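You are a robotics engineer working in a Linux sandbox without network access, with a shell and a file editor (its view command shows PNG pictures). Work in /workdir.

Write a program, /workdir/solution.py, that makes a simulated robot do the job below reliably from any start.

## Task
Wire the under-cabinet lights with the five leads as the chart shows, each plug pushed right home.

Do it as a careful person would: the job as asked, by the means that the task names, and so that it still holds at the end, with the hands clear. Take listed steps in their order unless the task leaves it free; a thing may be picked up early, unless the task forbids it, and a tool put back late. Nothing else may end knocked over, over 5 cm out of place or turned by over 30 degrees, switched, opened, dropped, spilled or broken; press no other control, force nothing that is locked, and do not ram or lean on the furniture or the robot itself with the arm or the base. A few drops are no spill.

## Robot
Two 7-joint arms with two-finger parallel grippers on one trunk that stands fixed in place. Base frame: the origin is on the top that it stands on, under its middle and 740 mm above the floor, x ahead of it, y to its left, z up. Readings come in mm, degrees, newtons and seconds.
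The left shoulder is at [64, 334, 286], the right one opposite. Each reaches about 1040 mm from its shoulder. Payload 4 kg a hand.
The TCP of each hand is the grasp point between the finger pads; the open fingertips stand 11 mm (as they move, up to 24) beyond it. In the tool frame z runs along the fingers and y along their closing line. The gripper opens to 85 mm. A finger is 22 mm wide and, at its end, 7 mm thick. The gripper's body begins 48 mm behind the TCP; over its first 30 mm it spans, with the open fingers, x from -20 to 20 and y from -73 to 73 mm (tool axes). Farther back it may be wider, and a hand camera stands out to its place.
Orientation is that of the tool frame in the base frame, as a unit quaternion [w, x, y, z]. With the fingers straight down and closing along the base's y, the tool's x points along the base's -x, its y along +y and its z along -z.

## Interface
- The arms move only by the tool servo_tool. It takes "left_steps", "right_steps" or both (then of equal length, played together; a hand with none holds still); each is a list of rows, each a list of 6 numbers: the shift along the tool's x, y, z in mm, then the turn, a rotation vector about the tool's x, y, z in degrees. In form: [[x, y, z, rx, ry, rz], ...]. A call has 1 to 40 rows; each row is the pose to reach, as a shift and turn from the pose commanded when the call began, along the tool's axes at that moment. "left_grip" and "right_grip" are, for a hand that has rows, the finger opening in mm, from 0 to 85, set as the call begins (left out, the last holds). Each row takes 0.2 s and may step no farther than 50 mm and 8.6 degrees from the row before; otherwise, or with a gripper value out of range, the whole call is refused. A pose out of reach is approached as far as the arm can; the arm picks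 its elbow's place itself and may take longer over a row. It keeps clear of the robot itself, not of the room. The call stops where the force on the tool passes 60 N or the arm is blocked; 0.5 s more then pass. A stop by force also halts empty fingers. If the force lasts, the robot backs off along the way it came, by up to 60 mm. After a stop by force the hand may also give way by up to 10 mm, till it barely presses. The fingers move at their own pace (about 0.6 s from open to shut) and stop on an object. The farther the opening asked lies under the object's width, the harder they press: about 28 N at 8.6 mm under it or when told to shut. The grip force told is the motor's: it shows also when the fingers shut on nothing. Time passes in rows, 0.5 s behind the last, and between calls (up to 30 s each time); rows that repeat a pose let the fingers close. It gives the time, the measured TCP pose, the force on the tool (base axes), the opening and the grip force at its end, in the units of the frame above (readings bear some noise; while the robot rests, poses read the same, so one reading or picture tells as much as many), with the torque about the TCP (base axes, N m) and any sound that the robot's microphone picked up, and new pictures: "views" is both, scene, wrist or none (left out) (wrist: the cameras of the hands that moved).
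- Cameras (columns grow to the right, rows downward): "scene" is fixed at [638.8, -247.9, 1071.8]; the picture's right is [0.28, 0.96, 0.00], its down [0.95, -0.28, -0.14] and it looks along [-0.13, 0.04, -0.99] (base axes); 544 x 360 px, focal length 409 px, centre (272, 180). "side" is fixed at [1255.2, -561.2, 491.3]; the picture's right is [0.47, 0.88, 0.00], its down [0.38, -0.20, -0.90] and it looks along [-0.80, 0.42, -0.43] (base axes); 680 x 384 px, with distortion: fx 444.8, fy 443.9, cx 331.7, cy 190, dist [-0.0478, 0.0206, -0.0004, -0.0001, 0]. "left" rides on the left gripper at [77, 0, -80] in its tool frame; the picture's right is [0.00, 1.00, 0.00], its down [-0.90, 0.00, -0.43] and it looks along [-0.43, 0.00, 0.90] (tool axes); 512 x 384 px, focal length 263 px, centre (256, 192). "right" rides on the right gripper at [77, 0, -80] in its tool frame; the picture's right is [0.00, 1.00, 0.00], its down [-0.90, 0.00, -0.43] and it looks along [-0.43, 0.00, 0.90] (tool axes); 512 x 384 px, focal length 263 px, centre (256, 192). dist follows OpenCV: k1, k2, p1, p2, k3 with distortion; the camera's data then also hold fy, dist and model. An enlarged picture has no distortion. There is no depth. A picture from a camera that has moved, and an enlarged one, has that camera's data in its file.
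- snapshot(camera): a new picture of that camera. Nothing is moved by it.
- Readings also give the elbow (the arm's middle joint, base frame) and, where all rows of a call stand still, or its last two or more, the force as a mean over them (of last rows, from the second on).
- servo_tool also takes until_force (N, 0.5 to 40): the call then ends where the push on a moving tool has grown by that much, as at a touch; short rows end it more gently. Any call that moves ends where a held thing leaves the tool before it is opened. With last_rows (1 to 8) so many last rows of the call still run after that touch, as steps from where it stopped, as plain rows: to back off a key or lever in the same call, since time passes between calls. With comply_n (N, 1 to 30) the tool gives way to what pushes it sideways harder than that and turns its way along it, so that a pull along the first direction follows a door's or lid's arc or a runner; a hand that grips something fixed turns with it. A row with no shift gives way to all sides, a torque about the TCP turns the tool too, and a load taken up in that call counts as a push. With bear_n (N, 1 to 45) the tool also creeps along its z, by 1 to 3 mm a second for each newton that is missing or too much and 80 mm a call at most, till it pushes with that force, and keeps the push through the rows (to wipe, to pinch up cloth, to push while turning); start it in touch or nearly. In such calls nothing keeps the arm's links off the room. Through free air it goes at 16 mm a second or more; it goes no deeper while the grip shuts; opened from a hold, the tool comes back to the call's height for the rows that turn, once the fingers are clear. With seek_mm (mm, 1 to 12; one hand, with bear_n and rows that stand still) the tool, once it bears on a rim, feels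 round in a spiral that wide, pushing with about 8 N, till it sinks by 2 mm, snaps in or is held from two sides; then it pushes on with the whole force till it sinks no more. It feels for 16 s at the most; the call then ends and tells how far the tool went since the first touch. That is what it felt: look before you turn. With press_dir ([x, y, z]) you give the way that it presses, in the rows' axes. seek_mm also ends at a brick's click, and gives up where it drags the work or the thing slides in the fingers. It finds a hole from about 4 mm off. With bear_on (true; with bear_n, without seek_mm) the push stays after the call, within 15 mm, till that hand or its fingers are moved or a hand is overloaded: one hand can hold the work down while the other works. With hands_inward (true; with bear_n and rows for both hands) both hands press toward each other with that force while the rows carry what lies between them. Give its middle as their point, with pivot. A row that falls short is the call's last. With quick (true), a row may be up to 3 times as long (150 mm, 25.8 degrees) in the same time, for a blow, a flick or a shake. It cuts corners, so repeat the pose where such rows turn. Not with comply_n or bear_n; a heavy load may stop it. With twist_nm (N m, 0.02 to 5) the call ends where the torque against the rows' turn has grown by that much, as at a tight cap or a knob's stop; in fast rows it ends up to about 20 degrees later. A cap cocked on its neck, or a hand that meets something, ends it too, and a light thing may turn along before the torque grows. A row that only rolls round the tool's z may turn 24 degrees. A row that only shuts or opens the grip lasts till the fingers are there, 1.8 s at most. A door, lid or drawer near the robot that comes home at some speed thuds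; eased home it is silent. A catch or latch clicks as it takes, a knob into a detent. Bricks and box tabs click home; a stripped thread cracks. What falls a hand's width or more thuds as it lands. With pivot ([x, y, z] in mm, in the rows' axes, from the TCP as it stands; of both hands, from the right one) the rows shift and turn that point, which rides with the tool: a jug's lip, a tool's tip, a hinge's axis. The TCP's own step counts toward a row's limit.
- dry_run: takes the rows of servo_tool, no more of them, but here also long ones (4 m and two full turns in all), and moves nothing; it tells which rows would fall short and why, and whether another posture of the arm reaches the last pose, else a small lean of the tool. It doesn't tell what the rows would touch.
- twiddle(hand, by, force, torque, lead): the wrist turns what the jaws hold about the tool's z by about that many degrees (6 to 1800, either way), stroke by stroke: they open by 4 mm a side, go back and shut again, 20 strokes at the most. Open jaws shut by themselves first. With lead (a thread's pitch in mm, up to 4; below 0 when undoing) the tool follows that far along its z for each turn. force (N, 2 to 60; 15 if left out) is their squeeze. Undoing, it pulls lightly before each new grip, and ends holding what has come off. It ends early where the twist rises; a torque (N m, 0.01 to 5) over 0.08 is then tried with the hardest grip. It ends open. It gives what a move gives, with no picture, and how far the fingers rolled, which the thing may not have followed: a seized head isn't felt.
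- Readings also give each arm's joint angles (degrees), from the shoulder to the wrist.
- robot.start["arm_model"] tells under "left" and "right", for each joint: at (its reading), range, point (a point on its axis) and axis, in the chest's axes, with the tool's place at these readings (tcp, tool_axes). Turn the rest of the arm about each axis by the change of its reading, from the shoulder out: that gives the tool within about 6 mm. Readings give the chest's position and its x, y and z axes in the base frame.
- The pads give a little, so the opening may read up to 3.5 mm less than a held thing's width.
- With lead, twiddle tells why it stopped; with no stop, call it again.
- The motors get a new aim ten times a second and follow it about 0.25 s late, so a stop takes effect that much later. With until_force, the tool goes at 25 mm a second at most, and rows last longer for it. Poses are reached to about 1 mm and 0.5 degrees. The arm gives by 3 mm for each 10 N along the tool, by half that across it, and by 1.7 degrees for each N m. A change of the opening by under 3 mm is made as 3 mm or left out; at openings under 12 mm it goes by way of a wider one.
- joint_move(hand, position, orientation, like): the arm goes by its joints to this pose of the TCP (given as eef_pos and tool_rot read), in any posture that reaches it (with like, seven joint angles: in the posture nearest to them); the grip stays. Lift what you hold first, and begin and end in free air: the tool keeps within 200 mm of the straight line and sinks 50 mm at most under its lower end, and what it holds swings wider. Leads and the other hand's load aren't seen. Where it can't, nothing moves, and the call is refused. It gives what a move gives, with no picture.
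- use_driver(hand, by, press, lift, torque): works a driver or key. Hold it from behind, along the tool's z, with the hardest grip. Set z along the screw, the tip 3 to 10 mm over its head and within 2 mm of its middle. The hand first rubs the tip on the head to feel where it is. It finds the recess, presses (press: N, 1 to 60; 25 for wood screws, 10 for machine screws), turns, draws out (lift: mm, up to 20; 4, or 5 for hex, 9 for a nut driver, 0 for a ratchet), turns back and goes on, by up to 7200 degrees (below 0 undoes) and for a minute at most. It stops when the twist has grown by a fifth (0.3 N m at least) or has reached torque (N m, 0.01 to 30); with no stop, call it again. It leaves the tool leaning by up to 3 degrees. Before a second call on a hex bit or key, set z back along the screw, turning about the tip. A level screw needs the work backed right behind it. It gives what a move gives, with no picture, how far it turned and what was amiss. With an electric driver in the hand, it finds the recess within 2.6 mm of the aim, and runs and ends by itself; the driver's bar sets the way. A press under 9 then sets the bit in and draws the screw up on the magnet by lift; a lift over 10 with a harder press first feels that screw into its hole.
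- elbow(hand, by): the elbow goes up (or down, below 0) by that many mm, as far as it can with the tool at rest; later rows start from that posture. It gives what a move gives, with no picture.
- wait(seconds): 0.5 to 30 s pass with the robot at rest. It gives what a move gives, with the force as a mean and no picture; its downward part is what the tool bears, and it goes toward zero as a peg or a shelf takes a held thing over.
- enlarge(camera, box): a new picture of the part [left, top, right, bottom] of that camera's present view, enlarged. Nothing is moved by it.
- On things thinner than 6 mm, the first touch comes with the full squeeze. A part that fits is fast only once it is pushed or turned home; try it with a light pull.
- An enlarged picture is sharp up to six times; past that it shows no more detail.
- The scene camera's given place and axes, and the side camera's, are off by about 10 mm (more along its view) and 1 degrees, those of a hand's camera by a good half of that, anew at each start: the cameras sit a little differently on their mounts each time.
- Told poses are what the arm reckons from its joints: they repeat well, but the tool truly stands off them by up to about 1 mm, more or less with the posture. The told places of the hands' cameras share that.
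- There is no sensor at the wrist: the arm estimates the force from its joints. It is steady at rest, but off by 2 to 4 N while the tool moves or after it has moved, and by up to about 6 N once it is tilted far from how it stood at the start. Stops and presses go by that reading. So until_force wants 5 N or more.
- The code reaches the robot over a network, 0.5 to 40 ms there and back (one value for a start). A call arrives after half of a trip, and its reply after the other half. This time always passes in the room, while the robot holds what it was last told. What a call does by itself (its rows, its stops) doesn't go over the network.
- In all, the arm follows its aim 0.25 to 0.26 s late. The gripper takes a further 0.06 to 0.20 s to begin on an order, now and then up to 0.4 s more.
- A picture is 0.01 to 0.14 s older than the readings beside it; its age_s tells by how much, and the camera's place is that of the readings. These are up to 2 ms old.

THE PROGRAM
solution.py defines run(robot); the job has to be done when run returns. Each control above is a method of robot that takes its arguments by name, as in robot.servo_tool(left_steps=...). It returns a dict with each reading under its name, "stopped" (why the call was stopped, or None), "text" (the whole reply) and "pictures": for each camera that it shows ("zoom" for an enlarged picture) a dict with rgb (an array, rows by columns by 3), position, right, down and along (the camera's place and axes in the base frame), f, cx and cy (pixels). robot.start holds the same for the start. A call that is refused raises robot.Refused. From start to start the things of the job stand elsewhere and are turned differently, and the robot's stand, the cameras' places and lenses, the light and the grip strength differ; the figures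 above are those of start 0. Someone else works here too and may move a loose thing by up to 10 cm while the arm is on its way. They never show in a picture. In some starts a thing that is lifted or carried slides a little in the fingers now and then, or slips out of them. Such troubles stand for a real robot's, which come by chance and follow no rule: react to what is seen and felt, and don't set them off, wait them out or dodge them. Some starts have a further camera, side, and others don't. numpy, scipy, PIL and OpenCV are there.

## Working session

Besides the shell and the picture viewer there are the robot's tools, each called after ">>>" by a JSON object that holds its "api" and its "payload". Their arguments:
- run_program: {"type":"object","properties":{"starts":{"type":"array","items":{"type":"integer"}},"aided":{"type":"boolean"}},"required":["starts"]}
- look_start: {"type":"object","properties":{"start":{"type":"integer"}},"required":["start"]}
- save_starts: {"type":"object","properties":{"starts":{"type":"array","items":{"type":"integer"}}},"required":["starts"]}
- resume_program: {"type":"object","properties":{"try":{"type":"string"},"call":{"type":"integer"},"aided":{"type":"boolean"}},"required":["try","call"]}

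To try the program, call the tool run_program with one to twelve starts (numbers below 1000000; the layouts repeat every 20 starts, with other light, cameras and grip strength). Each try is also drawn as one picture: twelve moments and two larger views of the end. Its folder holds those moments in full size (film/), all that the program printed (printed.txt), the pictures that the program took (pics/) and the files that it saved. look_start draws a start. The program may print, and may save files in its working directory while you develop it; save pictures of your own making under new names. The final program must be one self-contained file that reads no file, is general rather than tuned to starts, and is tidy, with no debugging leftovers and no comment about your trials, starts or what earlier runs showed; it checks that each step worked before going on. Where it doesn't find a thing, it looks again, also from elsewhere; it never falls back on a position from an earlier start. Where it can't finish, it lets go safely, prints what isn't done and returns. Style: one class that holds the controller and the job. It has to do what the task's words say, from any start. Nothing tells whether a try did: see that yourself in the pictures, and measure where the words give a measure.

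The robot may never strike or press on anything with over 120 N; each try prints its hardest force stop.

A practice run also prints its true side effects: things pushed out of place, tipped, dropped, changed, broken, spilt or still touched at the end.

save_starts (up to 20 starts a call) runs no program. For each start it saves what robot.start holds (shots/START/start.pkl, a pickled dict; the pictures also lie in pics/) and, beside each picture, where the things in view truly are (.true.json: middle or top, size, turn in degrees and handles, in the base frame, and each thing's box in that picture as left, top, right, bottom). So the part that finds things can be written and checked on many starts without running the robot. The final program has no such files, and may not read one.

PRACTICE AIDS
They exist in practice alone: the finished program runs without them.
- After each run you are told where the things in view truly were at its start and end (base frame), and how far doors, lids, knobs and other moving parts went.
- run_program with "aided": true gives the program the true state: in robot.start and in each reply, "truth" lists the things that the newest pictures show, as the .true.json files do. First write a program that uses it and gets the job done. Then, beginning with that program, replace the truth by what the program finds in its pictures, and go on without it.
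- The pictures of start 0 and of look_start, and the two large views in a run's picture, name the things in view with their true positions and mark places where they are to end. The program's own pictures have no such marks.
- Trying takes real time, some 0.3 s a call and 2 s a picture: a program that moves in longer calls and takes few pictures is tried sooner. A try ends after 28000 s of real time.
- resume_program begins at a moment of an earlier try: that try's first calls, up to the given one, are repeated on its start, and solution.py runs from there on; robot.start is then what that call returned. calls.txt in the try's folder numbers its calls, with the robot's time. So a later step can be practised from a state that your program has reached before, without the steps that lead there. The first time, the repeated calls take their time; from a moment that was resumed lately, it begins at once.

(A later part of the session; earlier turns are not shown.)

```bash
cd /workdir && cat src/50_plugs.py src/55_cords.py src/60_survey.py
```

```text
    # ------------------------------------------------------------------ plugs in pictures

    def plan_view(self, views, box, scale):
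        """Views from one place, redrawn as one that looks straight down on the bench.

        It covers box (u0, u1, v0, v1) at scale mm a pixel, and tells for each colour of lead
        how much each pixel looks like it.
        """
        eye = views[0].position
        u, v, height = self.to_board(eye)
        plane = self.grid(np.arange(box[0], box[1], scale), np.arange(box[3], box[2], -scale), 0.0)
        before_board = plane[..., 1] < min(-2.0, -v * BOX_TOP / (height - BOX_TOP))
        bench = before_board | (plane[..., 0] < BOARD[0] - 20) | (plane[..., 0] > BOARD[1] + 20)
        contrast = np.zeros((*bench.shape, 3), np.float32)
        shown = np.zeros(bench.shape, bool)
        for view in views:
            rgb, seen = self.rectify(view, self.from_board(plane))
            if (seen & bench).sum() < 100:
                continue
            bare = np.where((seen & bench)[..., None], rgb, np.median(rgb[seen & bench], axis=0))
            small = cv2.resize(bare, None, fx=scale / 2, fy=scale / 2, interpolation=cv2.INTER_AREA)
            small = cv2.medianBlur(np.round(small).astype(np.uint8), 31).astype(np.float32)
            ground = cv2.resize(cv2.GaussianBlur(small, (0, 0), 2), bench.shape[::-1])
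            contrast[seen] = np.log((rgb + 8) / (ground + 8))[seen]
            shown |= seen
        return SimpleNamespace(
            position=eye, axes=self.frame(self.board_yaw) @ np.diag([1.0, -1.0, -1.0]),
            f=height / scale, centre=np.array([u - box[0], box[3] - v]) / scale, scale=scale,
            shown=shown, bench=bench & shown, contrast=contrast, tint=self.tints(contrast))

    @staticmethod
    def tints(contrast):
        """From 0 to 1, how red, black and white each pixel is, by its contrast to the bench."""
        redness = contrast[..., 0] - contrast[..., 1:].max(axis=2)
        return {"red": np.clip((redness - 0.3) / 0.45, 0, 1),
                "black": np.clip((-contrast.max(axis=2) - 0.4) / 0.35, 0, 1)
                * np.clip((0.6 - redness) / 0.3, 0, 1),
                "white": np.clip((contrast.min(axis=2) - 0.04) / 0.24, 0, 1)}

    @staticmethod
    @functools.cache
    def plug_parts():
        """Points on the plug's convex parts: body, strain relief and the start of the cord."""
        ring = np.array([(0, np.cos(a), np.sin(a)) for a in np.radians(np.arange(0, 360, 22.5))])
        ball = np.array([d for d in itertools.product((0, 0.5, 1), repeat=3) if max(d) == 1])
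        corner = (np.array([BODY_END, HALF_WIDTH, HALF_WIDTH]) - EDGE_RADIUS
                  + EDGE_RADIUS * ball / np.linalg.norm(ball, axis=1, keepdims=True))
        body = np.vstack([corner * signs for signs in itertools.product((-1, 1), repeat=3)])
        relief = np.vstack([4.2 * ring + (-BODY_END, 0, 0), 2.8 * ring + (TAIL, 0, 0)])
        cord = np.vstack([CORD_RADIUS * ring + (x, 0, 0) for x in (TAIL, TAIL - 8)])
        return body, relief, cord

    def outline(self, view, position, axes):
        """Pixels along a plug's silhouette, and their outward normals, each a millimetre long."""
        size = view.f / ((position - view.position) @ view.axes[:, 2])
        hulls = []
        for part in self.plug_parts():
            pixels = self.project(view, position + part @ axes.T).astype(np.float32)
            corners = cv2.convexHull(pixels, clockwise=False)[:, 0].astype(float)
            sides = np.roll(corners, -1, axis=0) - corners
            lengths = np.linalg.norm(sides, axis=1) + 1e-9
            hulls.append((corners, sides, lengths, sides[:, ::-1] * (1, -1) / lengths[:, None]))
        cut = self.project(view, position + axes @ (TAIL - 8, 0, 0))
        points, normals = [], []
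        for hull, count in zip(hulls, (64, 28, 20)):
            corners, sides, lengths, outward = hull
            along = (np.arange(count) + 0.5) / count * lengths.sum()
            side = np.searchsorted(np.cumsum(lengths), along)
            share = (np.cumsum(lengths)[side] - along) / lengths[side]
            spots = corners[side] + sides[side] * (1 - share[:, None])
            keep = np.linalg.norm(spots - cut, axis=1) > (CORD_RADIUS + 0.5) * size
            for other in hulls:
                if other is not hull:
                    beyond = np.einsum("psk,sk->ps", spots[:, None] - other[0], other[3])
                    keep &= beyond.max(axis=1) > 0.7 * size
            points.append(spots[keep])
            normals.append(outward[side][keep] * size)
        return np.vstack(points), np.vstack(normals)

    def outline_match(self, tint, points, normals, depths, shifts):
        """For each shift: how well the tint fills an outline and ends at it, 1 at best."""
        spots = points + shifts[:, None]
        return np.mean([self.sample(tint, spots - depth * normals)
                        - self.sample(tint, spots + depth * normals) for depth in depths], axis=(0, 2))

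    def fit_plug(self, plan, colour, position, yaws, reach, depths=(0.5, 1.0, 1.8)):
        """The best place of a lying plug among these yaws and within reach mm of a position."""
        offsets = np.linspace(-reach, reach, 13)
        offsets = np.array(list(itertools.product(offsets, offsets, [0.0])))
        shifts = self.project(plan, position + offsets) - self.project(plan, position)
        best = SimpleNamespace(score=-np.inf)
        for yaw in yaws:
            scores = self.outline_match(plan.tint[colour], *self.outline(plan, position, self.frame(yaw)),
                                        depths, shifts)
            if scores.max() > best.score:
                best = SimpleNamespace(colour=colour, position=position + offsets[scores.argmax()],
                                       yaw=float(yaw), score=float(scores.max()), socket=None)
        return best

    def refine_plug(self, plan, plug):
        for spread, reach in ((10, 3.0), (3, 0.9)):
            plug = self.fit_plug(plan, plug.colour, plug.position,
                                 plug.yaw + np.linspace(-spread, spread, 9), reach)
        return plug

    def cover(self, plan, position, yaw, grow=0.0):
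        """Which pixels a plug's body and strain relief cover."""
        mask = np.zeros(plan.shown.shape, np.uint8)
        for part in self.plug_parts()[:2]:
            pixels = self.project(plan, position + part @ self.frame(yaw).T)
            hull = cv2.convexHull(np.round(pixels).astype(np.int32))
            cv2.fillConvexPoly(mask, hull, 1)
            if grow:
                cv2.polylines(mask, [hull], True, 1, int(round(2 * grow / plan.scale)))
        return mask > 0

    def loose_plugs(self, plan, colour, count, least_score):
        """The likeliest loose plugs of a colour, no more than count."""
        margin = np.ones((int(20 / plan.scale),) * 2, np.uint8)
        tint = plan.tint[colour] * cv2.dilate(plan.bench.astype(np.uint8), margin)
        for socket in self.seated:
            tint = tint * ~self.cover(plan, self.seat(socket), self.inward, 2.0)
        bulk = cv2.GaussianBlur(tint, (0, 0), 4.0 / plan.scale)
        window = np.ones((int(9 / plan.scale),) * 2, np.uint8)
        rows, columns = np.nonzero((bulk > 0.55) & (bulk >= cv2.dilate(bulk, window)))
        plugs = []
        for k in np.argsort(-bulk[rows, columns])[:3 * count + 6]:
            position = self.on_plane(plan, np.array([columns[k], rows[k]]), HALF_WIDTH)[0]
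            plug = self.fit_plug(plan, colour, position, range(0, 360, 12), 7.0, (1.2, 2.4))
            plugs.append(self.refine_plug(plan, plug))
        found = []
        for plug in sorted(plugs, key=lambda plug: -plug.score):
            if plug.score > least_score and all(
                    np.linalg.norm(plug.position - other.position) > 11 for other in found):
                found.append(plug)
        return found[:count]

    def seat(self, socket, hand=None):
        """The middle of a plug that is home in a socket, as this hand knows it."""
        sockets = self.sockets[hand] if hand else np.mean(list(self.sockets.values()), axis=0)
        return sockets[socket] - BODY_END * self.level(self.inward)

    # ------------------------------------------------------------------ cords in pictures

    def cord_evidence(self, plan, colour, plugs):
        """From 0 to 1 for each pixel: whether the middle of a cord of this colour may lie there."""
        tint = {name: cv2.GaussianBlur(image, (0, 0), 1.3 / plan.scale)
                for name, image in plan.tint.items()}
        evidence = np.clip(tint.pop(colour) / 0.8, 0, 1)
        evidence = np.maximum.reduce([evidence, *(0.6 * image for image in tint.values())])
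        evidence[~plan.shown] = 0.6
        for plug in plugs:
            evidence[self.cover(plan, plug.position, plug.yaw)] = 0.5
        return evidence

    def cord_start(self, plan, plug):
        """The pixel where a plug's cord begins, and the angle at which it runs in the picture."""
        tail, onward = self.project(plan, plug.position + np.outer((TAIL, TAIL - 5), self.level(plug.yaw)))
        return np.r_[tail, np.radians(self.bearing(onward - tail))]

    def follow_cord(self, plan, evidence, plug, others):
        """Beam search for the smoothest cord of the right length from a plug to each other one.

        Returns {index in others: (cost, pixels along the cord)}.
        """
        stride, length = 4.0, CORD_LENGTH[plug.colour]
        bends = np.radians([0, -3, 3, -7, 7, -12, 12, -19, 19])
        ends = np.array([self.cord_start(plan, other) for other in others])
        states, costs = self.cord_start(plan, plug)[None], np.zeros(1)
        trail, best = [(states, None)], {}
        for count in range(1, int(1.15 * length / stride)):
            parents = np.repeat(np.arange(len(states)), len(bends))
            bend = np.tile(bends, len(states))
            angle = states[parents, 2] + bend
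            step = stride / plan.scale * np.column_stack([np.cos(angle), np.sin(angle)])
            spots = states[parents, :2] + step
            seen = self.sample(evidence, np.stack([spots, spots - step / 2])).mean(axis=0)
            costs = costs[parents] + 3.0 * (1 - seen) ** 1.5 + 0.5 * (bend / np.radians(12)) ** 2
            order = np.argsort(costs)
            order = order[costs[order] < costs.min() + 30]
            cells = np.round(np.column_stack([spots * plan.scale / 1.5, angle / 0.1])[order]).astype(int)
            _, first = np.unique(cells @ (1, 4096, 4096 ** 2), return_index=True)
            keep = order[np.sort(first)[:2000]]
            states, costs = np.column_stack([spots, angle])[keep], costs[keep]
            trail.append((states, parents[keep]))
            stretch = count * stride / length - 1
            for k, end in enumerate(ends if stretch > -0.3 else ()):
                gap = np.linalg.norm(states[:, :2] - end[:2], axis=1) * plan.scale
                kink = self.wrap(np.degrees(states[:, 2] - end[2]) + 180)
                total = costs + (gap / 2.5) ** 2 + (kink / 20) ** 2 + 12 * np.log1p((stretch / 0.05) ** 2)
                if total.min() < best.get(k, (CORD_COST,))[0]:
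                    best[k] = (total.min(), count, total.argmin())
        cords = {}
        for k, (cost, count, index) in best.items():
            pixels = []
            for states, parents in trail[count::-1]:
                pixels.append(states[index, :2])
                index = parents[index] if parents is not None else None
            cords[k] = (float(cost), np.array(pixels[::-1]))
        return cords

    @classmethod
    def matchings(cls, items):
        """Every way to pair these off."""
        if not items:
            yield ()
        for k in range(1, len(items)):
            for rest in cls.matchings(items[1:k] + items[k + 1:]):
                yield ((items[0], items[k]), *rest)

    def counterpart(self, socket):
        """The socket that the chart joins to this one."""
        return next(sum(pair) - socket for _, *pair in self.pairs if socket in pair)

    def trace_cords(self, plan, plugs, ends):
        """The best cord between each two of these ends, as {(i, k): (cost, pixels)}."""
        evidence = self.cord_evidence(plan, ends[0].colour, plugs)
        unwired = [k for k, end in enumerate(ends)
                   if end.socket is None or self.counterpart(end.socket) not in self.seated]
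        cords = {}
        for i in unwired:
            others = [k for k in unwired if k != i]
            found = self.follow_cord(plan, evidence, ends[i], [ends[k] for k in others])
            for k, (cost, pixels) in found.items():
                if cost < cords.get((i, others[k]), (np.inf,))[0]:
                    cords[i, others[k]], cords[others[k], i] = (cost, pixels), (cost, pixels[::-1])
        return cords

    def recall(self, ends):
        """What earlier looks hold against each matching of these ends; most plugs stay put."""
        orders = range(len(ends))
        if ends[0].colour not in self.beliefs:
            def apart(i, k):
                return (np.linalg.norm(ends[i].position - ends[k].position) / 40
                        + abs(self.wrap(ends[i].yaw - ends[k].yaw)) / 15)
            return {m: sum(apart(*pair) for pair in m) for m in self.matchings(tuple(orders))}
        places, doubts = self.beliefs[ends[0].colour]
        moved = np.linalg.norm(np.array(places)[:, None] - [end.position for end in ends], axis=2)
        unlikely = 10 * np.clip(moved / 8 - 0.5, 0, 1) + moved / 8
        recalled = {}
        for order in itertools.permutations(orders):
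            motion = unlikely[orders, order].sum()
            for matching, doubt in doubts.items():
                now = tuple(sorted(tuple(sorted((order[i], order[k]))) for i, k in matching))
                recalled[now] = min(recalled.get(now, np.inf), motion + doubt)
        return recalled

    def link_plugs(self, plan, plugs, colour):
        """Give each plug of a colour its partner and cord; return what tells against each matching."""
        ends = [plug for plug in plugs if plug.colour == colour]
        cords = self.trace_cords(plan, plugs, ends)

        def cost(i, k):
            wanted = [self.counterpart(ends[n].socket) for n in (i, k) if ends[n].socket is not None]
            if len(wanted) == 2 or any(socket in self.seated for socket in wanted):
                return 0.0 if ends[k].socket is not None and wanted[0] == ends[k].socket else 1e4
            return cords.get((i, k), (CORD_COST,))[0]

        doubts = {matching: doubt + sum(cost(*pair) for pair in matching)
                  for matching, doubt in self.recall(ends).items()}
        best = min(doubts, key=doubts.get)
        doubts = {matching: doubt - doubts[best] for matching, doubt in doubts.items()}
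        for i, k in (*best, *(pair[::-1] for pair in best)):
            ends[i].partner = ends[k]
            ends[i].cord = self.on_plane(plan, cords[i, k][1], CORD_RADIUS) if (i, k) in cords else None
            ends[i].certainty = min((doubt for matching, doubt in doubts.items()
                                     if (min(i, k), max(i, k)) not in matching), default=np.inf)
        return doubts

    def remember(self, plug, place):
        """Keep what is known of the pairs for the next look, with a plug gone to a new place."""
        places = [place if end is plug else end.position
                  for end in self.plugs if end.colour == plug.colour]
        self.beliefs[plug.colour] = places, self.doubts[plug.colour]

    # ------------------------------------------------------------------ the leads from above

    def survey_views(self, hand, u=250.0, v=-290.0, height=500.0, swing=0.0):
        """Enlarged pictures, all from one place, that together show the bench before the board."""
        self.take_turn(hand)
        for lower in range(0, 200, 20):
            eye = self.from_board((u, v, height - lower))
            pose = self.within_reach(hand, self.camera_pose(hand, eye, self.inward + swing, 4),
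                                     self.from_board((u, v / 2, 0)), 14)
            if pose:
                break
        else:
            raise Setback(f"the {hand} hand can't look down on the leads")
        self.travel(hand, pose, grip=OPEN)
        rows, columns = self.robot.start["pictures"][hand]["rgb"].shape[:2]
        width, depth = columns // 3 + 6, rows // 3 + 4
        return [self.look(hand, (left, top, left + width, top + depth))
                for top in (0, int(0.58 * rows) - depth)
                for left in (0, (columns - width) // 2, columns - width)]

    def sockets_for(self, colour):
        return [socket for name, *pair in self.pairs if name == colour for socket in pair]

    def seated_plug(self, socket):
        return SimpleNamespace(colour=self.seated[socket], position=self.seat(socket),
                               yaw=self.inward, score=1.0, socket=socket)

    def survey(self):
        """Find all plugs and link them by their cords, looking from elsewhere if need be."""
        hand, self.plugs = self.bench_hands()[0], []
        for *vantage, least_score in ((250, -290, 500, 0, PLUG_SCORE), (400, -260, 440, 0, PLUG_SCORE),
                                      (100, -260, 440, 0, PLUG_SCORE), (300, -330, 420, 15, 0.3),
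                                      (250, -230, 500, 0, 0.22)):
            plan = self.plan_view(self.survey_views(hand, *vantage), BENCH, 1.0)
            plugs = [self.seated_plug(socket) for socket in self.seated]
            for colour in CORD_LENGTH:
                count = sum(socket not in self.seated for socket in self.sockets_for(colour))
                plugs += self.loose_plugs(plan, colour, count, least_score)
            if len(plugs) < len(SOCKET_U):
                continue
            self.doubts = {colour: self.link_plugs(plan, plugs, colour) for colour in CORD_LENGTH}
            self.plan, self.plugs = plan, plugs
            unsure = [plug for plug in plugs if plug.socket is not None and plug.certainty < 12]
            if not unsure:
                return
            self.remember(unsure[0], unsure[0].position)
        if not self.plugs:
            raise Setback("not all plugs are to be seen")
```

```bash
cd /workdir && cat src/70_hands.py src/75_room.py
```

```text
    # ------------------------------------------------------------------ poses round a plug

    def upright_pose(self, hand, point, heading, most, height):
        """The tool pose over a point on the bench, leaning by no more than most, or None."""
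        point = point * (1, 1, 0)
        upright = (point + UP * height, self.tool_axes(heading))
        pose = self.within_reach(hand, upright, point + UP * HALF_WIDTH, most)
        if pose is None:
            return None
        sag = np.abs(pose[1][2, :2]) @ (FINGER_HALF_WIDTH - 2, OPEN / 2 + FINGER_THICKNESS - 2)
        return self.backed(pose, sag)

    def grasp_pose(self, hand, position, yaw, flip, most=0, height=GRIP_Z):
        """The tool pose that takes a lying plug, from behind or flipped, or None."""
        return self.upright_pose(hand, position - GRIP_BEHIND * self.level(yaw), yaw + 180 * flip,
                                 most, height)

    @staticmethod
    def hold_of(pose, position, axes):
        """A plug's pose in the tool frame."""
        return pose[1].T @ (position - pose[0]), pose[1].T @ axes

    def holding(self, hold, position, yaw):
        """The tool pose that keeps a held plug level at this place."""
        axes = self.frame(yaw) @ hold[1].T
        return position - axes @ hold[0], axes

    def home_pose(self, hand, hold, socket):
        """The tool pose with the held plug home in a socket, rolled as the arm needs, or None."""
        seat = self.seat(socket, hand)
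        return self.within_reach(hand, self.holding(hold, seat, self.inward), seat, 16,
                                 self.level(self.inward))

    @staticmethod
    def shifted(pose, shift):
        return pose[0] + shift, pose[1]

    def backed(self, pose, distance):
        """The pose drawn back along its fingers."""
        return self.shifted(pose, -distance * pose[1][:, 2])

    @staticmethod
    def lean_of(pose):
        return np.degrees(np.arccos(np.clip(-pose[1][2, 2], -1, 1)))

    # ------------------------------------------------------------------ a close look

    def look_down(self, hand, position, heading):
        """A fine plan view round a place, from as nearly above it as the arm allows."""
        for behind in (15, 45, 77):
            eye = position * (1, 1, 0) - behind * self.level(heading) + EYE_Z * UP
            pose = self.within_reach(hand, self.camera_pose(hand, eye, heading, 0), position, 32)
            if pose:
                self.travel(hand, pose, grip=OPEN, clearance=HOVER_Z)
                u, v, _ = self.to_board(position)
                return self.plan_view([self.look_at(hand, position, 2.2)],
                                      (u - 70, u + 70, v - 70, v + 70), 0.33)
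        raise Setback(f"the {hand} hand can't look down on a plug")

    def find_again(self, plan, plug):
        """The plug as a close view shows it, near where it was taken to be."""
        seen = self.fit_plug(plan, plug.colour, plug.position, plug.yaw + np.arange(-16, 17, 8),
                             9.0, (1.2, 2.4))
        return self.refine_plug(plan, seen)

    def look_closely(self, hand, plug, flip):
        """Hover over a plug and find it exactly: returns it and the view."""
        for _ in range(2):
            plan = self.look_down(hand, plug.position, plug.yaw + 180 * flip)
            seen = self.find_again(plan, plug)
            if seen.score < PLUG_SCORE:
                break
            if np.linalg.norm(seen.position - plug.position) < 8:
                return seen, plan
            plug = seen
        raise Setback(f"the {plug.colour} plug is no longer where it was")

    def clutter(self, plan, plug, width):
        """Square millimetres of other things beside a plug's body, up to width from its axis."""
        along = np.arange(-FINGER_HALF_WIDTH - 2, FINGER_HALF_WIDTH + 2.1) - GRIP_BEHIND
        points = self.grid(along, np.arange(-width, width + 0.1), CORD_RADIUS - HALF_WIDTH)
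        things = self.things(plan) & ~self.cover(plan, plug.position, plug.yaw, 2.0)
        pixels = self.project(plan, plug.position + points @ self.frame(plug.yaw).T)
        return float(self.sample(things.astype(np.float32), pixels).sum())

    @staticmethod
    def things(plan):
        """Which pixels of the bench show a lead."""
        return (np.maximum.reduce(list(plan.tint.values())) > 0.6) & plan.bench

    def fingers_fit(self, plug, known):
        """Whether open fingers round a plug clear the board and all other plugs."""
        extent = (FINGER_HALF_WIDTH + 1.5, OPEN / 2 + FINGER_THICKNESS + 1.5)
        fingers = self.grid(*(np.linspace(-e, e, 9) for e in extent), 0) - (GRIP_BEHIND, 0, 0)
        fingers = plug.position + fingers @ self.frame(plug.yaw).T
        u, v, _ = self.to_board(fingers).T
        if np.any((v > -1) & (u > BOARD[0] - 2) & (u < BOARD[1] + 2)):
            return False
        for other in self.plugs:
            x, y, _ = ((fingers - other.position) @ self.frame(other.yaw)).T
            if other is not known and np.any((x > TAIL + 3) & (x < PIN_TIP) & (abs(y) < HALF_WIDTH)):
                return False
        return True

    # ------------------------------------------------------------------ taking and carrying

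    def holds_plug(self, hand):
        return abs(self.opening(hand) - 2 * HALF_WIDTH) < 2.0

    def reach_down(self, hand, pose):
        """Bring the open fingers down to a pose, minding what they meet, and shut them."""
        self.travel(hand, self.backed(pose, HOVER_Z - GRIP_Z), grip=OPEN, clearance=HOVER_Z - 15, within=1.6)
        for _ in range(2):
            if not self.feel(hand, pose, 8):
                break
        if self.miss(hand, pose)[0] > 3:
            raise Setback("the fingers don't get down")
        self.grip(hand, 0)

    def pick(self, hand, known, flip, most=0):
        """Grip a lying plug and lift it."""
        insist = self.attempts_at(known.position) > 3
        self.attempts.append(known.position)
        plug, plan = self.look_closely(hand, known, flip)
        if not self.fingers_fit(plug, known) or (self.clutter(plan, plug, 14) > 20 and not insist):
            self.attempts.append(known.position)
            raise Setback(f"something lies too close to the {plug.colour} plug")
        height = HIGH_GRIP_Z if self.clutter(plan, plug, 19) > 8 else GRIP_Z
        pose = self.grasp_pose(hand, plug.position, plug.yaw, flip, most + 4, height)
        if pose is None:
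            raise Setback(f"the {plug.colour} plug is out of reach")
        self.reach_down(hand, pose)
        if not self.holds_plug(hand):
            raise Setback(f"the fingers shut on {self.opening(hand):.0f} mm, not on a plug")
        position, axes = self.hold_of(self.measured(hand), plug.position, self.frame(plug.yaw))
        pitch = np.degrees(np.arcsin(axes[2, 0]))
        hold = position * (1, 0, 1), self.tool_axes(0).T @ self.frame(180 * flip, -pitch)
        self.held = SimpleNamespace(hand=hand, hold=hold, plug=plug,
                                    force=6.0 + 3.0 * min(self.attempts_at(known.position) - 1, 3))
        lifted = self.shifted(pose, UP * (CARRY_Z - HALF_WIDTH))
        too_near = self.to_board(plug.position)[1] - LAYING[3]
        self.carry(lifted)
        if too_near > 0:
            self.carry(self.shifted(lifted, -too_near * self.level(self.inward)))

    def carry(self, goal):
        """Take the held plug straight to a pose, unless something holds it back."""
        hand, stuck_at = self.held.hand, None
        for _ in range(8):
            stopped = self.feel(hand, goal, self.held.force, 12.0)
            position = self.measured(hand)[0]
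            if not self.holds_plug(hand):
                raise Setback("the plug has slipped out of the fingers")
            if not stopped:
                return
            if stuck_at is not None and np.linalg.norm(position - stuck_at) < 8:
                break
            stuck_at = position
        raise Setback("something holds the plug back")

    def let_go(self, hand):
        """Open the fingers where they are, and draw them out upward."""
        self.held = None
        self.grip(hand, OPEN)
        self.move(hand, self.backed(self.command[hand], 50), step=15, straight=True)

    def put_down(self, position, yaw):
        """Lay the held plug on the bench."""
        hand = self.held.hand
        level = self.holding(self.held.hold, position + UP * 0.5, yaw)
        pose = self.within_reach(hand, level, position, 10, self.level(yaw)) or level
        self.carry(self.shifted(pose, UP * (CARRY_Z - HALF_WIDTH)))
        self.feel(hand, pose, 8)
        self.let_go(hand)

    # ------------------------------------------------------------------ into the socket

    def seek(self, hand, hold, axes):
        """Feel round for the hole with the pin, then set the plug straight in it."""
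        pin = hold[0] + hold[1] @ (PIN_TIP - 2, 0, 0)
        self.servo(hand, [self.command[hand]] * 2, bear_n=10, seek_mm=7,
                   press_dir=(self.command[hand][1].T @ self.level(self.inward)).tolist())
        position, turned = self.measured(hand)
        self.servo(hand, self.route(hand, [(position + turned @ pin - axes @ pin, axes)], 3.0, True))

    def push_home(self, hand, hold, home):
        """Push a gripped plug in, a little harder each time; tell whether it has snapped home.

        The hand gives way to the side and makes up for the tilt that the load gives the arm.
        """
        inward = self.level(self.inward)
        at_rest, sought, self.sounds = self.force(hand), False, []
        for _ in range(30):
            position, axes = self.measured(hand)
            load = self.force(hand) - at_rest
            push, depth = -load @ inward, PIN + (position - home[0]) @ inward
            on_rim = push > 12 and depth < 3
            if (self.snapped() or push > PUSH_LIMIT or depth > PIN + 8 or not self.holds_plug(hand)
                    or (on_rim and sought and push > 22)):
                break
            if on_rim and not sought:
                self.seek(hand, hold, home[1])
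                sought = True
                continue
            aim, aimed = self.command[hand]
            aside = (load + push * inward) * (push > 5)
            bend = Rotation.from_matrix(aimed @ axes.T).as_rotvec()
            goal = (aim + 3 * inward + 0.08 * aside, Rotation.from_rotvec(0.7 * bend).as_matrix() @ home[1])
            if self.servo(hand, [goal] * 2):
                break
        self.servo(hand, self.route(hand, [(self.measured(hand)[0], home[1])], 6.0, True))
        return self.snapped()

    def snapped(self):
        return any("snap" in sound or "click" in sound for sound in self.sounds)

    def insert(self, socket):
        """Bring the held plug before a socket, push it home and let go."""
        hand, hold, inward = self.held.hand, self.held.hold, self.level(self.inward)
        home = self.home_pose(hand, hold, socket)
        if home is None:
            raise Setback("the socket is out of reach")
        outside, before = (self.shifted(home, -(PIN + gap) * inward) for gap in (14, 4))
        self.carry(self.shifted(outside, UP * (CARRY_Z - SOCKET_Z)))
        self.carry(outside)
        self.move(hand, outside, straight=True, within=1.6)
        self.move(hand, self.shifted(before, 0.8 * (outside[0] - self.measured(hand)[0])), step=5, straight=True)
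        self.seated[socket] = self.held.plug.colour
        if self.push_home(hand, hold, home):
            self.let_go(hand)
            return
        self.seats_in_doubt = True
        self.servo(hand, self.route(hand, [outside], 3.0, True))
        if self.holds_plug(hand):
            self.carry(self.shifted(outside, UP * (CARRY_Z - SOCKET_Z)))
        raise Setback("the plug does not go home")

    def seat_gap(self, socket):
        """How far the plug stands out of a socket, by a close look; None where there is none."""
        hand = next(hand for hand in self.bench_hands() if hand in self.sockets)
        self.take_turn(hand)
        plug = self.seated_plug(socket)
        plug.position = self.seat(socket, hand) - 3 * self.level(self.inward)
        seen = self.find_again(self.look_down(hand, plug.position, self.inward), plug)
        along, across, _ = (self.seat(socket, hand) - seen.position) @ self.frame(self.inward)
        return along if seen.score > 0.3 and abs(across) < 4 else None

    def push_again(self, socket, gap):
        """Grip a plug that stands out of its socket, and push it home."""
        for hand, flip in itertools.product(self.sockets, (False, True)):
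            pose = (-GRIP_BEHIND * self.level(0) + GRIP_Z * UP, self.tool_axes(180 * flip))
            hold = self.hold_of(pose, HALF_WIDTH * UP, self.frame(0))
            home = self.home_pose(hand, hold, socket)
            if home:
                self.take_turn(hand)
                self.reach_down(hand, self.shifted(home, -(gap + 1) * self.level(self.inward)))
                self.push_home(hand, hold, home)
                self.let_go(hand)
                return

    def check_seats(self):
        """Look at each plug that should be in, and push again where needed.

        Returns the sockets whose plugs still stand out.
        """
        self.seats_in_doubt = False
        standing_out = []
        for socket in sorted(self.seated):
            gap = self.seat_gap(socket)
            if gap is not None and gap > 2.5:
                self.push_again(socket, gap)
                gap = self.seat_gap(socket)
            if gap is None:
                del self.seated[socket]
            elif gap > 2.5:
                standing_out.append(socket)
        return standing_out

    # ------------------------------------------------------------------ making room

    def attempts_at(self, position):
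        """How often something was tried at this place."""
        return sum(np.linalg.norm((place - position)[:2]) < 12 for place in self.attempts)

    def cord_of(self, plug):
        """Points along a plug's cord from its tail on, as far as it is known."""
        if plug.cord is not None:
            return plug.cord
        return plug.position + np.outer(TAIL - np.arange(0, 30, 4), self.level(plug.yaw))

    def room_round(self, plug, stretch, avoid=None):
        """A function that tells for points how far they are from anything in the way.

        The plug and a stretch of its cord don't count; the inside of the loop avoid does.
        """
        plan = self.plan

        def pixels(points):
            return [np.round(self.project(plan, points)).astype(np.int32)]

        things = (self.things(plan) & ~self.cover(plan, plug.position, plug.yaw, 6.0)).astype(np.uint8)
        cv2.polylines(things, pixels(stretch), False, 0, int(10 / plan.scale))
        things[~plan.bench] = 1
        for other in self.plugs:
            if other is not plug:
                things[self.cover(plan, other.position, other.yaw, 3.0)] = 1
        if avoid is not None:
            cv2.fillPoly(things, pixels(avoid), 1)
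        room = cv2.distanceTransform(1 - things, cv2.DIST_L2, 5) * plan.scale
        return lambda points: self.sample(room, self.project(plan, np.atleast_2d(points))[None])[0]

    def free_spot(self, hand, plug, socket, avoid):
        """A clear place nearby from where the plug can go into its socket, or None."""
        spots = self.from_board(self.grid(np.arange(*LAYING[:2], 8), np.arange(*LAYING[2:], 8), HALF_WIDTH))
        spots = spots.reshape(-1, 3)
        room = self.room_round(plug, self.cord_of(plug)[:30], avoid)(spots)
        tether = np.linalg.norm(spots - plug.partner.position, axis=1) / CORD_LENGTH[plug.colour]
        on_left = self.to_board(plug.position)[0] < self.to_board(plug.partner.position)[0]
        crossed = (self.to_board(spots)[:, 0] < self.to_board(plug.partner.position)[0]) != on_left
        costs = (0.3 * np.linalg.norm(spots - plug.position, axis=1) - 6 * np.minimum(room, 36)
                 + 0.1 * np.linalg.norm(spots - self.seat(socket), axis=1) + 30 * crossed)
        usable = (room > 22) & ((tether < 0.75) | (plug.partner.socket is None))
        for spot in spots[usable][np.argsort(costs[usable])]:
            near = [spot + 20 * self.level(a) for a in range(0, 360, 90)]
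            if (all(any(self.grasp_pose(hand, p, self.inward, flip) for flip in (False, True)) for p in near)
                    and any(self.ways(spot, self.inward, socket, 0))):
                return spot
        return None

    def lay_aside(self, plug, socket, avoid=None):
        """Lay a plug where it is clear and can be taken upright; tell whether there is a way."""
        options = []
        for hand, flip in itertools.product(self.sockets, (False, True)):
            grasp = self.grasp_pose(hand, plug.position, plug.yaw, flip, 30)
            if grasp:
                cost = self.lean_of(grasp) + 3 * flip + 2 * self.bench_hands().index(hand)
                options.append((cost, hand, flip, grasp))
        for _, hand, flip, grasp in sorted(options, key=lambda option: option[0]):
            spot = self.free_spot(hand, plug, socket, avoid)
            if spot is None:
                continue
            self.take_turn(hand)
            if self.feasible(hand, [self.backed(grasp, HOVER_Z), grasp]):
                self.pick(hand, plug, flip, 30)
                self.put_down(spot, self.inward)
                self.remember(plug, spot)
                return True
        return False

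    def pulls(self, plug):
        """The ways to draw a plug along by its cord, as (cost, point, bearing, swing, end, plug's place)."""
        cord = self.cord_of(plug)
        room = self.room_round(plug, cord[:50])
        for k, swing, length in itertools.product(range(2, min(len(cord) - 1, 44), 2),
                                                  range(-75, 76, 25), (45, 70, 95)):
            bearing = self.bearing(cord[k + 1] - cord[k - 1])
            way = cord[k] + np.outer(np.linspace(0, length, 12), self.level(bearing + swing))
            u, v, _ = self.to_board(way[-1])
            slack = CORD_LENGTH[plug.colour] - 4 * k - np.linalg.norm(way[-1] - plug.partner.position)
            if not (LAYING[0] < u < LAYING[1] and LAYING[2] - 20 < v < LAYING[3]) or slack < 20:
                continue
            track = np.vstack([plug.position, cord[:k], way])
            run = np.r_[0, np.cumsum(np.linalg.norm(np.diff(track, axis=0), axis=1))]
            place = np.array([np.interp(length, run, values) for values in track.T])
            rooms = room(np.vstack([way, place]))
            cost = (4 * max(0, 21 - rooms[0]) + 2 * max(0, 13 - rooms[:-1].min()) + 2 * max(0, 34 - rooms[-1])
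                    + 0.2 * k + 0.04 * length + 0.04 * abs(swing) + 25 * self.attempts_at(cord[k]))
            yield cost, cord[k], bearing, swing, way[-1], place

    def tug(self, plug):
        """Draw a plug that can't be gripped into the open, by its cord; tell whether there is a way."""
        pulls = sorted(self.pulls(plug), key=lambda pull: pull[0])[:60]
        for (_, point, bearing, swing, end, place), hand, flip in itertools.product(
                pulls, reversed(self.sockets), (True, False)):
            start = self.upright_pose(hand, point, bearing + 180 * flip, 10, FINGER_REACH)
            goal = self.upright_pose(hand, end, bearing + swing + 180 * flip, 14, FINGER_REACH + 7)
            if not (start and goal) or abs(np.subtract(
                    *(self.arm_coordinates(hand, pose)[3] for pose in (start, goal)))) > 120:
                continue
            self.attempts += [plug.position, point]
            self.take_turn(hand)
            self.reach_down(hand, start)
            self.feel(hand, self.shifted(start, 7 * UP), 8)
            self.feel(hand, goal, 10, 10.0)
            self.let_go(hand)
            self.remember(plug, place)
            return True
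        return False
```

```bash
cd /workdir && cat src/80_job.py dev/x_job.py dev/build.sh dev/mkres.py dev/anom.py dev/seq.py
```

```text
    # ------------------------------------------------------------------ what to do next

    def loop_of(self, colour, first, second):
        """Roughly where a cord comes to lie between two plugs that point at the board."""
        inward = self.level(self.inward)
        span = np.linalg.norm((second - first)[:2])
        depth = max(0.0, (CORD_LENGTH[colour] - span) / 2 + 0.2 * span)
        angles = np.linspace(0, np.pi, 60)
        out = np.sin(angles).clip(0, 1)
        share = (1 - np.sign(np.cos(angles)) * np.sqrt(1 - out ** (280 / max(span, 50)))) / 2
        return (first + np.outer(share, second - first) + np.outer(TAIL - depth * out, inward)) * (1, 1, 0)

    @staticmethod
    def covering(loop, plug):
        """From 0 to 1: how much a cord that lies like this keeps the fingers from a plug."""
        gap = np.linalg.norm((loop - plug.position)[:, :2], axis=1).min()
        return float(np.clip((34 - gap) / 12, 0, 1))

    def allotments(self):
        """Every way to give the loose plugs their sockets, as lists of (plug, socket)."""
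        loose = sorted((plug for plug in self.plugs if plug.socket is None),
                       key=lambda plug: self.to_board(plug.position)[0])
        begun = [(plug, self.counterpart(plug.partner.socket))
                 for plug in loose if plug.partner.socket is not None]
        leads = [(left, right) for left, right in itertools.combinations(loose, 2) if left.partner is right]
        free = [pair for pair in self.pairs if not set(pair[1:]) & set(self.seated)]
        for order in itertools.permutations(free):
            if all(lead[0].colour == pair[0] for lead, pair in zip(leads, order)):
                yield begun + [move for lead, pair in zip(leads, order)
                               for move in zip(lead, sorted(pair[1:]))]

    def order_costs(self, moves):
        """For each move (plug, socket): the least cost of all of them, if it comes first.

        What costs is a cord laid or drawn over plugs that are still loose, and a lead dragged far.
        """
        plugs = [plug for plug, _ in moves]
        mates = [next((k for k, other in enumerate(plugs) if other is plug.partner), None) for plug in plugs]
        places = [self.to_board(plug.position)[0] for plug in plugs]
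        harm, drag = {}, {}
        for i, (plug, socket) in enumerate(moves):
            way = np.linalg.norm(self.seat(socket) - plug.position)
            partner = self.to_board(plug.partner.position)[0]
            crossing = np.clip(1 - np.sign(places[i] - partner) * (SOCKET_U[socket] - partner) / 35, 0, 1)
            towed = np.linalg.norm(self.seat(socket) - plug.partner.position) - 0.65 * CORD_LENGTH[plug.colour]
            drag[i, True], drag[i, False] = 0.003 * way, 0.007 * way + 0.7 * crossing + 0.01 * max(0, towed)
            passed = [0.25 * ((u - places[i]) * (u - SOCKET_U[socket]) < 0) for u in places]
            for last, end in ((True, self.seat(self.counterpart(socket))), (False, plug.partner.position)):
                loop = self.loop_of(plug.colour, self.seat(socket), end)
                harm[i, last] = [(0.5 + 0.5 * last) * self.covering(loop, other) + over
                                 for other, over in zip(plugs, passed)]

        def cost(left, i):
            last = mates[i] not in left
            others = left - {i, mates[i]}
            return drag[i, last] + least(left - {i}) + sum(
                1.5 * harm[i, last][k] if mates[k] in left else harm[i, last][k] + 0.25 for k in others)

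        @functools.cache
        def least(left):
            return min((cost(left, i) for i in left), default=0.0)

        return [cost(frozenset(range(len(moves))), i) for i in range(len(moves))]

    def choices(self):
        """What might be done next, best first, as (plug, socket, the allotment it is part of)."""
        options = []
        for moves in self.allotments():
            for (plug, socket), cost in zip(moves, self.order_costs(moves)):
                cost += (min(1.0, self.clutter(self.plan, plug, 16) / 60) + 2 * (not self.fingers_fit(plug, plug))
                         + 0.3 * self.attempts_at(plug.position) + (plug.certainty < 12))
                options.append((cost, plug, socket, moves))
        return [option[1:] for option in sorted(options, key=lambda option: option[0])]

    def turn_for(self, plug, socket):
        """The turn on a plug's way to its socket that leaves no coil in its cord."""
        turn = self.wrap(self.inward - plug.yaw)
        if plug.partner.socket is not None and plug.partner.cord is not None:
            runs = np.diff(plug.partner.cord, axis=0)
            swept = np.sum(self.wrap(np.diff([self.bearing(run) for run in runs])))
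            wanted = 180.0 * np.sign(socket - plug.partner.socket) - swept
            turn += 360 * round((wanted - turn) / 360)
        return turn

    def ways(self, position, yaw, socket, turn):
        """The ways to put a lying plug into a socket in one go, as (cost, hand, flip, poses)."""
        for hand, flip in itertools.product(self.sockets, (False, True)):
            grasp = self.grasp_pose(hand, position, yaw, flip)
            home = grasp and self.home_pose(hand, self.hold_of(grasp, position, self.frame(yaw)), socket)
            if home:
                a, b = self.arm_coordinates(hand, grasp), self.arm_coordinates(hand, home)
                coiled = abs(b[1] + b[3] - a[1] - a[3] - turn) > 180
                cost = (3 * self.lean_of(home) + 20 * flip + 150 * coiled + 15 * self.bench_hands().index(hand)
                        + 25 * max(0, self.tries[hand, socket] - 1))
                yield cost, hand, flip, [self.backed(grasp, HOVER_Z), grasp, home]

    # ------------------------------------------------------------------ the job

    def plug_in(self, plug, socket, dearest):
        """Put a plug into a socket; tell whether there is a way that costs no more than dearest."""
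        ways = self.ways(plug.position, plug.yaw, socket, self.turn_for(plug, socket))
        for cost, hand, flip, poses in sorted(ways, key=lambda way: way[0]):
            if cost > dearest:
                break
            self.take_turn(hand)
            if self.feasible(hand, poses):
                self.pick(hand, plug, flip)
                self.tries[hand, socket] += 1
                self.insert(socket)
                self.remember(plug, self.seat(socket))
                return True
        return False

    def clear_for(self, plug, socket, moves):
        """Lay aside a plug that this one's finished loop would cover; tell whether one was."""
        if plug.partner.socket is None or self.tries["clearing", socket] >= 2:
            return False
        loop = self.loop_of(plug.colour, self.seat(socket), plug.partner.position)
        for other, its_socket in moves:
            if other is not plug and self.covering(loop, other) > 0.5 and not self.attempts_at(other.position):
                self.tries["clearing", socket] += 1
                if self.lay_aside(other, its_socket, loop):
                    return True
        return False

    def step(self):
        """Look at the bench, then put one plug in, or lay one where it is easier to take."""
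        self.survey()
        for plug, socket, moves in self.choices():
            attempts = self.attempts_at(plug.position)
            hemmed_in = not self.fingers_fit(plug, plug) or (attempts > 1 and attempts % 3 != 1)
            if ((hemmed_in and self.tug(plug)) or self.clear_for(plug, socket, moves)
                    or self.plug_in(plug, socket, 140) or self.lay_aside(plug, socket)
                    or self.plug_in(plug, socket, np.inf) or self.tug(plug)):
                return
        raise Setback("no plug is in reach")

    def recover(self):
        """Put a plug that is still held back where it lay, and get the fingers clear."""
        if self.held and self.holds_plug(self.held.hand):
            try:
                self.put_down(self.held.plug.position, self.held.plug.yaw)
            except Setback:
                hand = self.held.hand
                self.feel(hand, self.shifted(self.command[hand], -CARRY_Z * UP), 8)
        for hand in HANDS:
            if self.measured(hand)[0][2] < HOVER_Z - 5:
                self.let_go(hand)

    def prepare(self):
        """Find the board, calibrate the hand cameras and read which socket goes with which."""
        self.find_board()
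        views = []
        for hand in reversed(self.bench_hands()):
            views += self.calibrate(hand)
        self.pairs = [("red", DRIVER_OUT, SENSOR_IN), ("black", SENSOR_OUT, CONTROLLER_IN)]
        self.pairs += [("white", *pair) for pair in self.read_names(views)]

    def work(self):
        """Do the job; return what is left undone."""
        standing_out = []
        for _ in range(ROUNDS):
            try:
                self.recover()
                if not self.pairs:
                    self.prepare()
                if self.seats_in_doubt or len(self.seated) == len(SOCKET_U):
                    standing_out = self.check_seats()
                if len(self.seated) < len(SOCKET_U):
                    self.step()
                elif not standing_out:
                    break
            except Setback as setback:
                print(f"Trying again: {setback}.")
        self.recover()
        for hand in HANDS:
            self.park(hand)

import pickle,copy,time
class Spy:
    def __init__(s,r): s.r=r; s.start=r.start; s.Refused=r.Refused; s.truth=r.start.get('truth'); s.n=0; s.log=open('log.txt','w')
    def __getattr__(s,name):
        def f(**k):
            o=getattr(s.r,name)(**k); s.n+=1
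            if o.get('truth'): s.truth=o['truth']
            ex=[l.replace(": the force on the tool changed by as much as was asked; the commanded pose now lies on the row's line, as far along as the tool got",' F') for l in o['text'].split('\n') if not l.startswith(('left_','right_','chest','right joints','left joints','time'))]
            h='left' if 'left_steps' in k else 'right'
            if name in('joint_move','elbow'): print('NOTE',name,np.round(o[k['hand']+'_joint angles']).tolist(),ex,file=s.log,flush=True)
            if name in('servo_tool','dry_run'): print('   #',s.n,name[:5],h,len(k[h+'_steps']),{a:b for a,b in k.items() if 'steps' not in a},o.get(h+'_eef_pos'),o.get(h+'_wrist_force'),o.get(h+'_gripper_width'),ex,'J',np.round(o.get(h+'_joint angles',[])).astype(int).tolist(),file=s.log,flush=True)
            return o
        return f
def slim(v):
    v=copy.copy(v); v.rgb=v.rgb.astype(np.uint8); return v
class Dbg(Electrician):
    def __init__(s,r): super().__init__(r); s.rec=[]; s.states={}; s.tags=[]
    def say(s,*a): print(*a,file=s.robot.log,flush=True)
    def tplugs(s): return [t for t in (s.robot.truth or []) if 'plug' in t['name']]
    def near(s,p):
        T=s.tplugs()
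        return min(T,key=lambda t:np.linalg.norm(t['centre']-p)) if T else None
    def uv(s,p): return s.to_board(p)[:2].round().astype(int).tolist()
    def survey_views(s,*a):
        v=super().survey_views(*a); s.robot.snapshot(camera='scene')
        s.rec.append(dict(kind='survey',views=[slim(x) for x in v],truth=s.robot.truth,seated=dict(s.seated),beliefs=copy.deepcopy(s.beliefs),n=s.robot.n)); return v
    def survey(s):
        s.states[s.robot.n]={k:copy.deepcopy(getattr(s,k)) for k in('command','mount','sockets','origin','board_yaw','pairs','seated','beliefs','attempts','tries','arm')}
        n=len(s.rec); super().survey()
        T=s.tplugs(); idx=lambda p:int(np.argmin([np.linalg.norm(x['centre']-p.position) for x in T]))
        ok=len(T)==10 and all(idx(p)//2==idx(p.partner)//2 for p in s.plugs)
        err=max(np.linalg.norm(T[idx(p)]['centre']-p.position) for p in s.plugs) if T else -1
        s.say('SURVEY',s.robot.n,'looks',len(s.rec)-n,'pairs ok',ok,'margin',round(min(9999,min(p.certainty for p in s.plugs))),'min score',round(min(p.score for p in s.plugs),2),'err',round(err))
    def look_at(s,*a):
        s.lastview=super().look_at(*a); return s.lastview
    def find_again(s,plan,plug):
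        p=super().find_again(plan,plug); t=s.near(p.position)
        s.rec.append(dict(kind='seat' if plug.socket is not None else 'hover',view=slim(s.lastview),plug=(p.colour,p.position,p.yaw),guess=(plug.position,plug.yaw),truth=t,all=s.tplugs(),n=s.robot.n))
        if t: s.say('SEAT' if plug.socket is not None else 'HOVER',s.robot.n,s.lastview.hand,p.colour,s.uv(p.position),round(s.wrap(p.yaw-s.inward)),'score %.2f'%p.score,'err',(s.frame(p.yaw).T@(p.position-t['centre'])).round(1),round(s.wrap(p.yaw-t['yaw']-90)),'tilt',t['tilt'],'clutter',round(s.clutter(plan,p,14)),round(s.clutter(plan,p,19)))
        return p
    def inhand(s,tag):
        hand,hold=s.held.hand,s.held.hold
        P,R=s.measured(hand); w=P+R@hold[0]
        v=s.look(hand,(171,170,341,298)); t=s.near(w)
        s.rec.append(dict(kind='hand',tag=tag,view=slim(v),hold=hold,tool=(P,R),truth=t,colour=s.held.plug.colour,n=s.robot.n))
        if t:
            A=R@hold[1]; s.say('HAND',s.robot.n,tag,'true-model',(A.T@(t['centre']-w)).round(1),'dyaw',round(s.wrap(t['yaw']+90-s.bearing(A[:,0]))),'tilt',t['tilt'],'w',s.opening(hand))
    def carry(s,goal):
        if not hasattr(s.held,'shot'): s.held.shot=1; s.inhand('grip')
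        super().carry(goal)
    def pick(s,hand,known,flip,most=0):
        s.say('PICK',hand,known.colour,s.uv(known.position),'flip',flip,'most',most); super().pick(hand,known,flip,most)
    def push_home(s,hand,hold,home):
        if s.held: s.inhand('pre')
        n=s.robot.n; r=super().push_home(hand,hold,home)
        d=s.frame(s.inward).T@(s.measured(hand)[0]-home[0])+(10,0,0)
        s.say('PUSH',r,'calls',s.robot.n-n,'depth/side/up',d.round(1),'ang %.1f'%s.miss(hand,home)[1]); return r
    def seek(s,*a):
        s.say('SEEK'); s.tags.append('seek'); super().seek(*a)
    def insert(s,socket):
        s.say('INSERT',socket); super().insert(socket)
    def put_down(s,p,yaw):
        s.say('PUT',s.uv(p)); s.tags.append('put'); super().put_down(p,yaw)
    def tug(s,plug):
        r=super().tug(plug); s.say('TUG',s.robot.n,plug.colour,s.uv(plug.position),r,s.uv(s.attempts[-1]) if r else ''); s.tags.append('tug'); return r
    def seat_gap(s,socket):
        g=super().seat_gap(socket); s.say('GAP',socket,g if g is None else round(g,1)); return g
    def step(s):
        try: super().step()
        except Setback as e: s.say('SETBACK',s.robot.n,e); raise
def run(robot):
    E=Dbg(Spy(robot)); t=time.process_time()
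    try: E.work()
    finally: pickle.dump(dict(origin=E.origin,yaw=E.board_yaw,mount=E.mount,sockets=E.sockets,pairs=E.pairs,rec=E.rec,states=E.states,start=dict(E.robot.start,truth=None,pictures={h:dict(p,rgb=p['rgb']*0) for h,p in E.robot.start['pictures'].items() if h in HANDS})),open('d.pkl','wb'))
    robot.snapshot(camera='scene'); T=E.tplugs(); at=[]
    for x in T:
        u,v,z=E.to_board(x['centre']); k=int(np.argmin(abs(SOCKET_U-u))); at.append(k if abs(v+12)<2.2 and abs(z-33)<3 else -1)
    print('TRUE',[tuple(sorted(at[i:i+2])) for i in range(0,len(at),2)],'seated',len(E.seated),'t',round(E.state['time']),'cpu',round(time.process_time()-t),dict(collections.Counter(E.tags)))
#!/bin/bash
cd /workdir; cat src/*.py > dev/sol.py
if [ -n "$1" ]; then cat dev/sol.py dev/$1.py > solution.py; fi
# usage: mkres.py run n [script]; resume at the last saved state <= n
import sys,pickle,base64,zlib,glob,os,json,numpy as np
run,n=sys.argv[1],int(sys.argv[2]); D=pickle.load(open(f'runs/{run}/d.pkl','rb')); start=int(run.split('start')[1].split('_')[0])
k=max(x for x in D['states'] if x<=n); st=D['states'][k]
if 'start' in D: S=D['start']
else:
    S=pickle.load(open(f'shots/{start%20}/start.pkl','rb')); S={a:b for a,b in S.items() if a not in('truth',)}
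    S['pictures']={h:dict({a:np.array(b) for a,b in json.load(open(f'runs/{run}/pics/000_{h}.json')).items()},rgb=np.zeros((384,512,3),np.uint8)) for h in('left','right')}
blob=base64.b64encode(zlib.compress(pickle.dumps((S,st)))).decode()
os.system('dev/build.sh x_job')
body=open(f'dev/{sys.argv[3]}.py').read() if len(sys.argv)>3 else 'def test(E): E.work()\n'
src=open('solution.py').read().replace("    E=Dbg(Spy(robot)); t=time.process_time()\n    try: E.work()",
f"""    import base64,zlib
    S,st=pickle.loads(zlib.decompress(base64.b64decode('{blob}')))
    R=Spy(robot); R.start=S; R.n={k}; E=Dbg(R); E.__dict__.update(st); E.state=robot.start; t=time.process_time()
    try: test(E)""")
open('solution.py','w').write(src+'\n'+body); print('resume at',k,sorted(D['states']))
import sys,glob,re,numpy as np
for d in sorted(glob.glob('runs/'+sys.argv[1])):
    print('==',d); L=open(d+'/log.txt').read().split('\n'); last=None; ctx=''
    for l in L:
        show=False; w=l.split()
        if l.startswith('HAND'):
            v=np.array(re.search(r'\[(.*?)\]',l).group(1).split(),float)
            show=abs(v[0])>2.5 or abs(v[1])>1.8 or abs(v[2])>1.6 or abs(float(w[-3])-90)>2 or abs(float(w[-5]))>2
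        elif l.startswith('SURVEY'): show='False' in l or int(w[8])<12 or w[3]!='1' or int(w[-1])>7
        elif l.startswith(('SEEK','SETBACK','PUT','NOTE','TUG')): show=True
        elif l.startswith('PUSH'): show=w[1]!='True' or int(w[3])>14
        elif l.startswith('GAP'): show=w[2]=='None' or abs(float(w[2]))>1.8
        elif l.startswith('HOVER'):
            v=np.array(re.search(r'err \[(.*?)\]',l).group(1).split(),float); show=np.abs(v).max()>2.3 or int(w[-2])>10
        elif l.startswith('PICK'): ctx=l[:-7] if l.endswith('most 0') else l
        elif l.startswith('INSERT'): ctx+=' > '+w[1]
        elif '#' in l: show=('heard' in l and 'snap' not in l) or ('stopped' in l and ') F' not in l)
        if show:
            if ctx!=last and not l.startswith(('SURVEY','GAP','TUG')): print(' ',ctx); last=ctx
            print('     ',l[:170] if '#' not in l else l[:12]+l[l.find("['"):][:160])
from rec import *
# usage: seq.py u0 u1 scale cols run[:a-b] ...
u0,u1,sc,cols=float(sys.argv[1]),float(sys.argv[2]),float(sys.argv[3]),int(sys.argv[4]); out=[]
for a in sys.argv[5:]:
    name,*rng=a.split(':'); E,R=load(name); S=[r for r in R if r['kind']=='survey']
    idx=range(len(S)) if not rng else [int(x) for x in rng[0].split(',')] if '-' not in rng[0][1:] else range(int(rng[0].split('-')[0]),min(len(S),int(rng[0].split('-')[1])+1))
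    for k in idx:
        r=S[k]; im=cv2.resize(mosaic(E,r['views'],(u0,u1,-300,20)),None,fx=sc,fy=sc,interpolation=cv2.INTER_AREA)
        cv2.putText(im,f"{name[9:]}:{k} n{r['n']}",(3,im.shape[0]-5),0,0.45,(0,255,255),1); im[:,-2:]=0; im[-1]=0; out.append(im)
while len(out)%cols: out.append(out[0]*0)
cv2.imwrite('v/a.png',np.vstack([np.hstack(out[i:i+cols]) for i in range(0,len(out),cols)]))
print(len(out))
```

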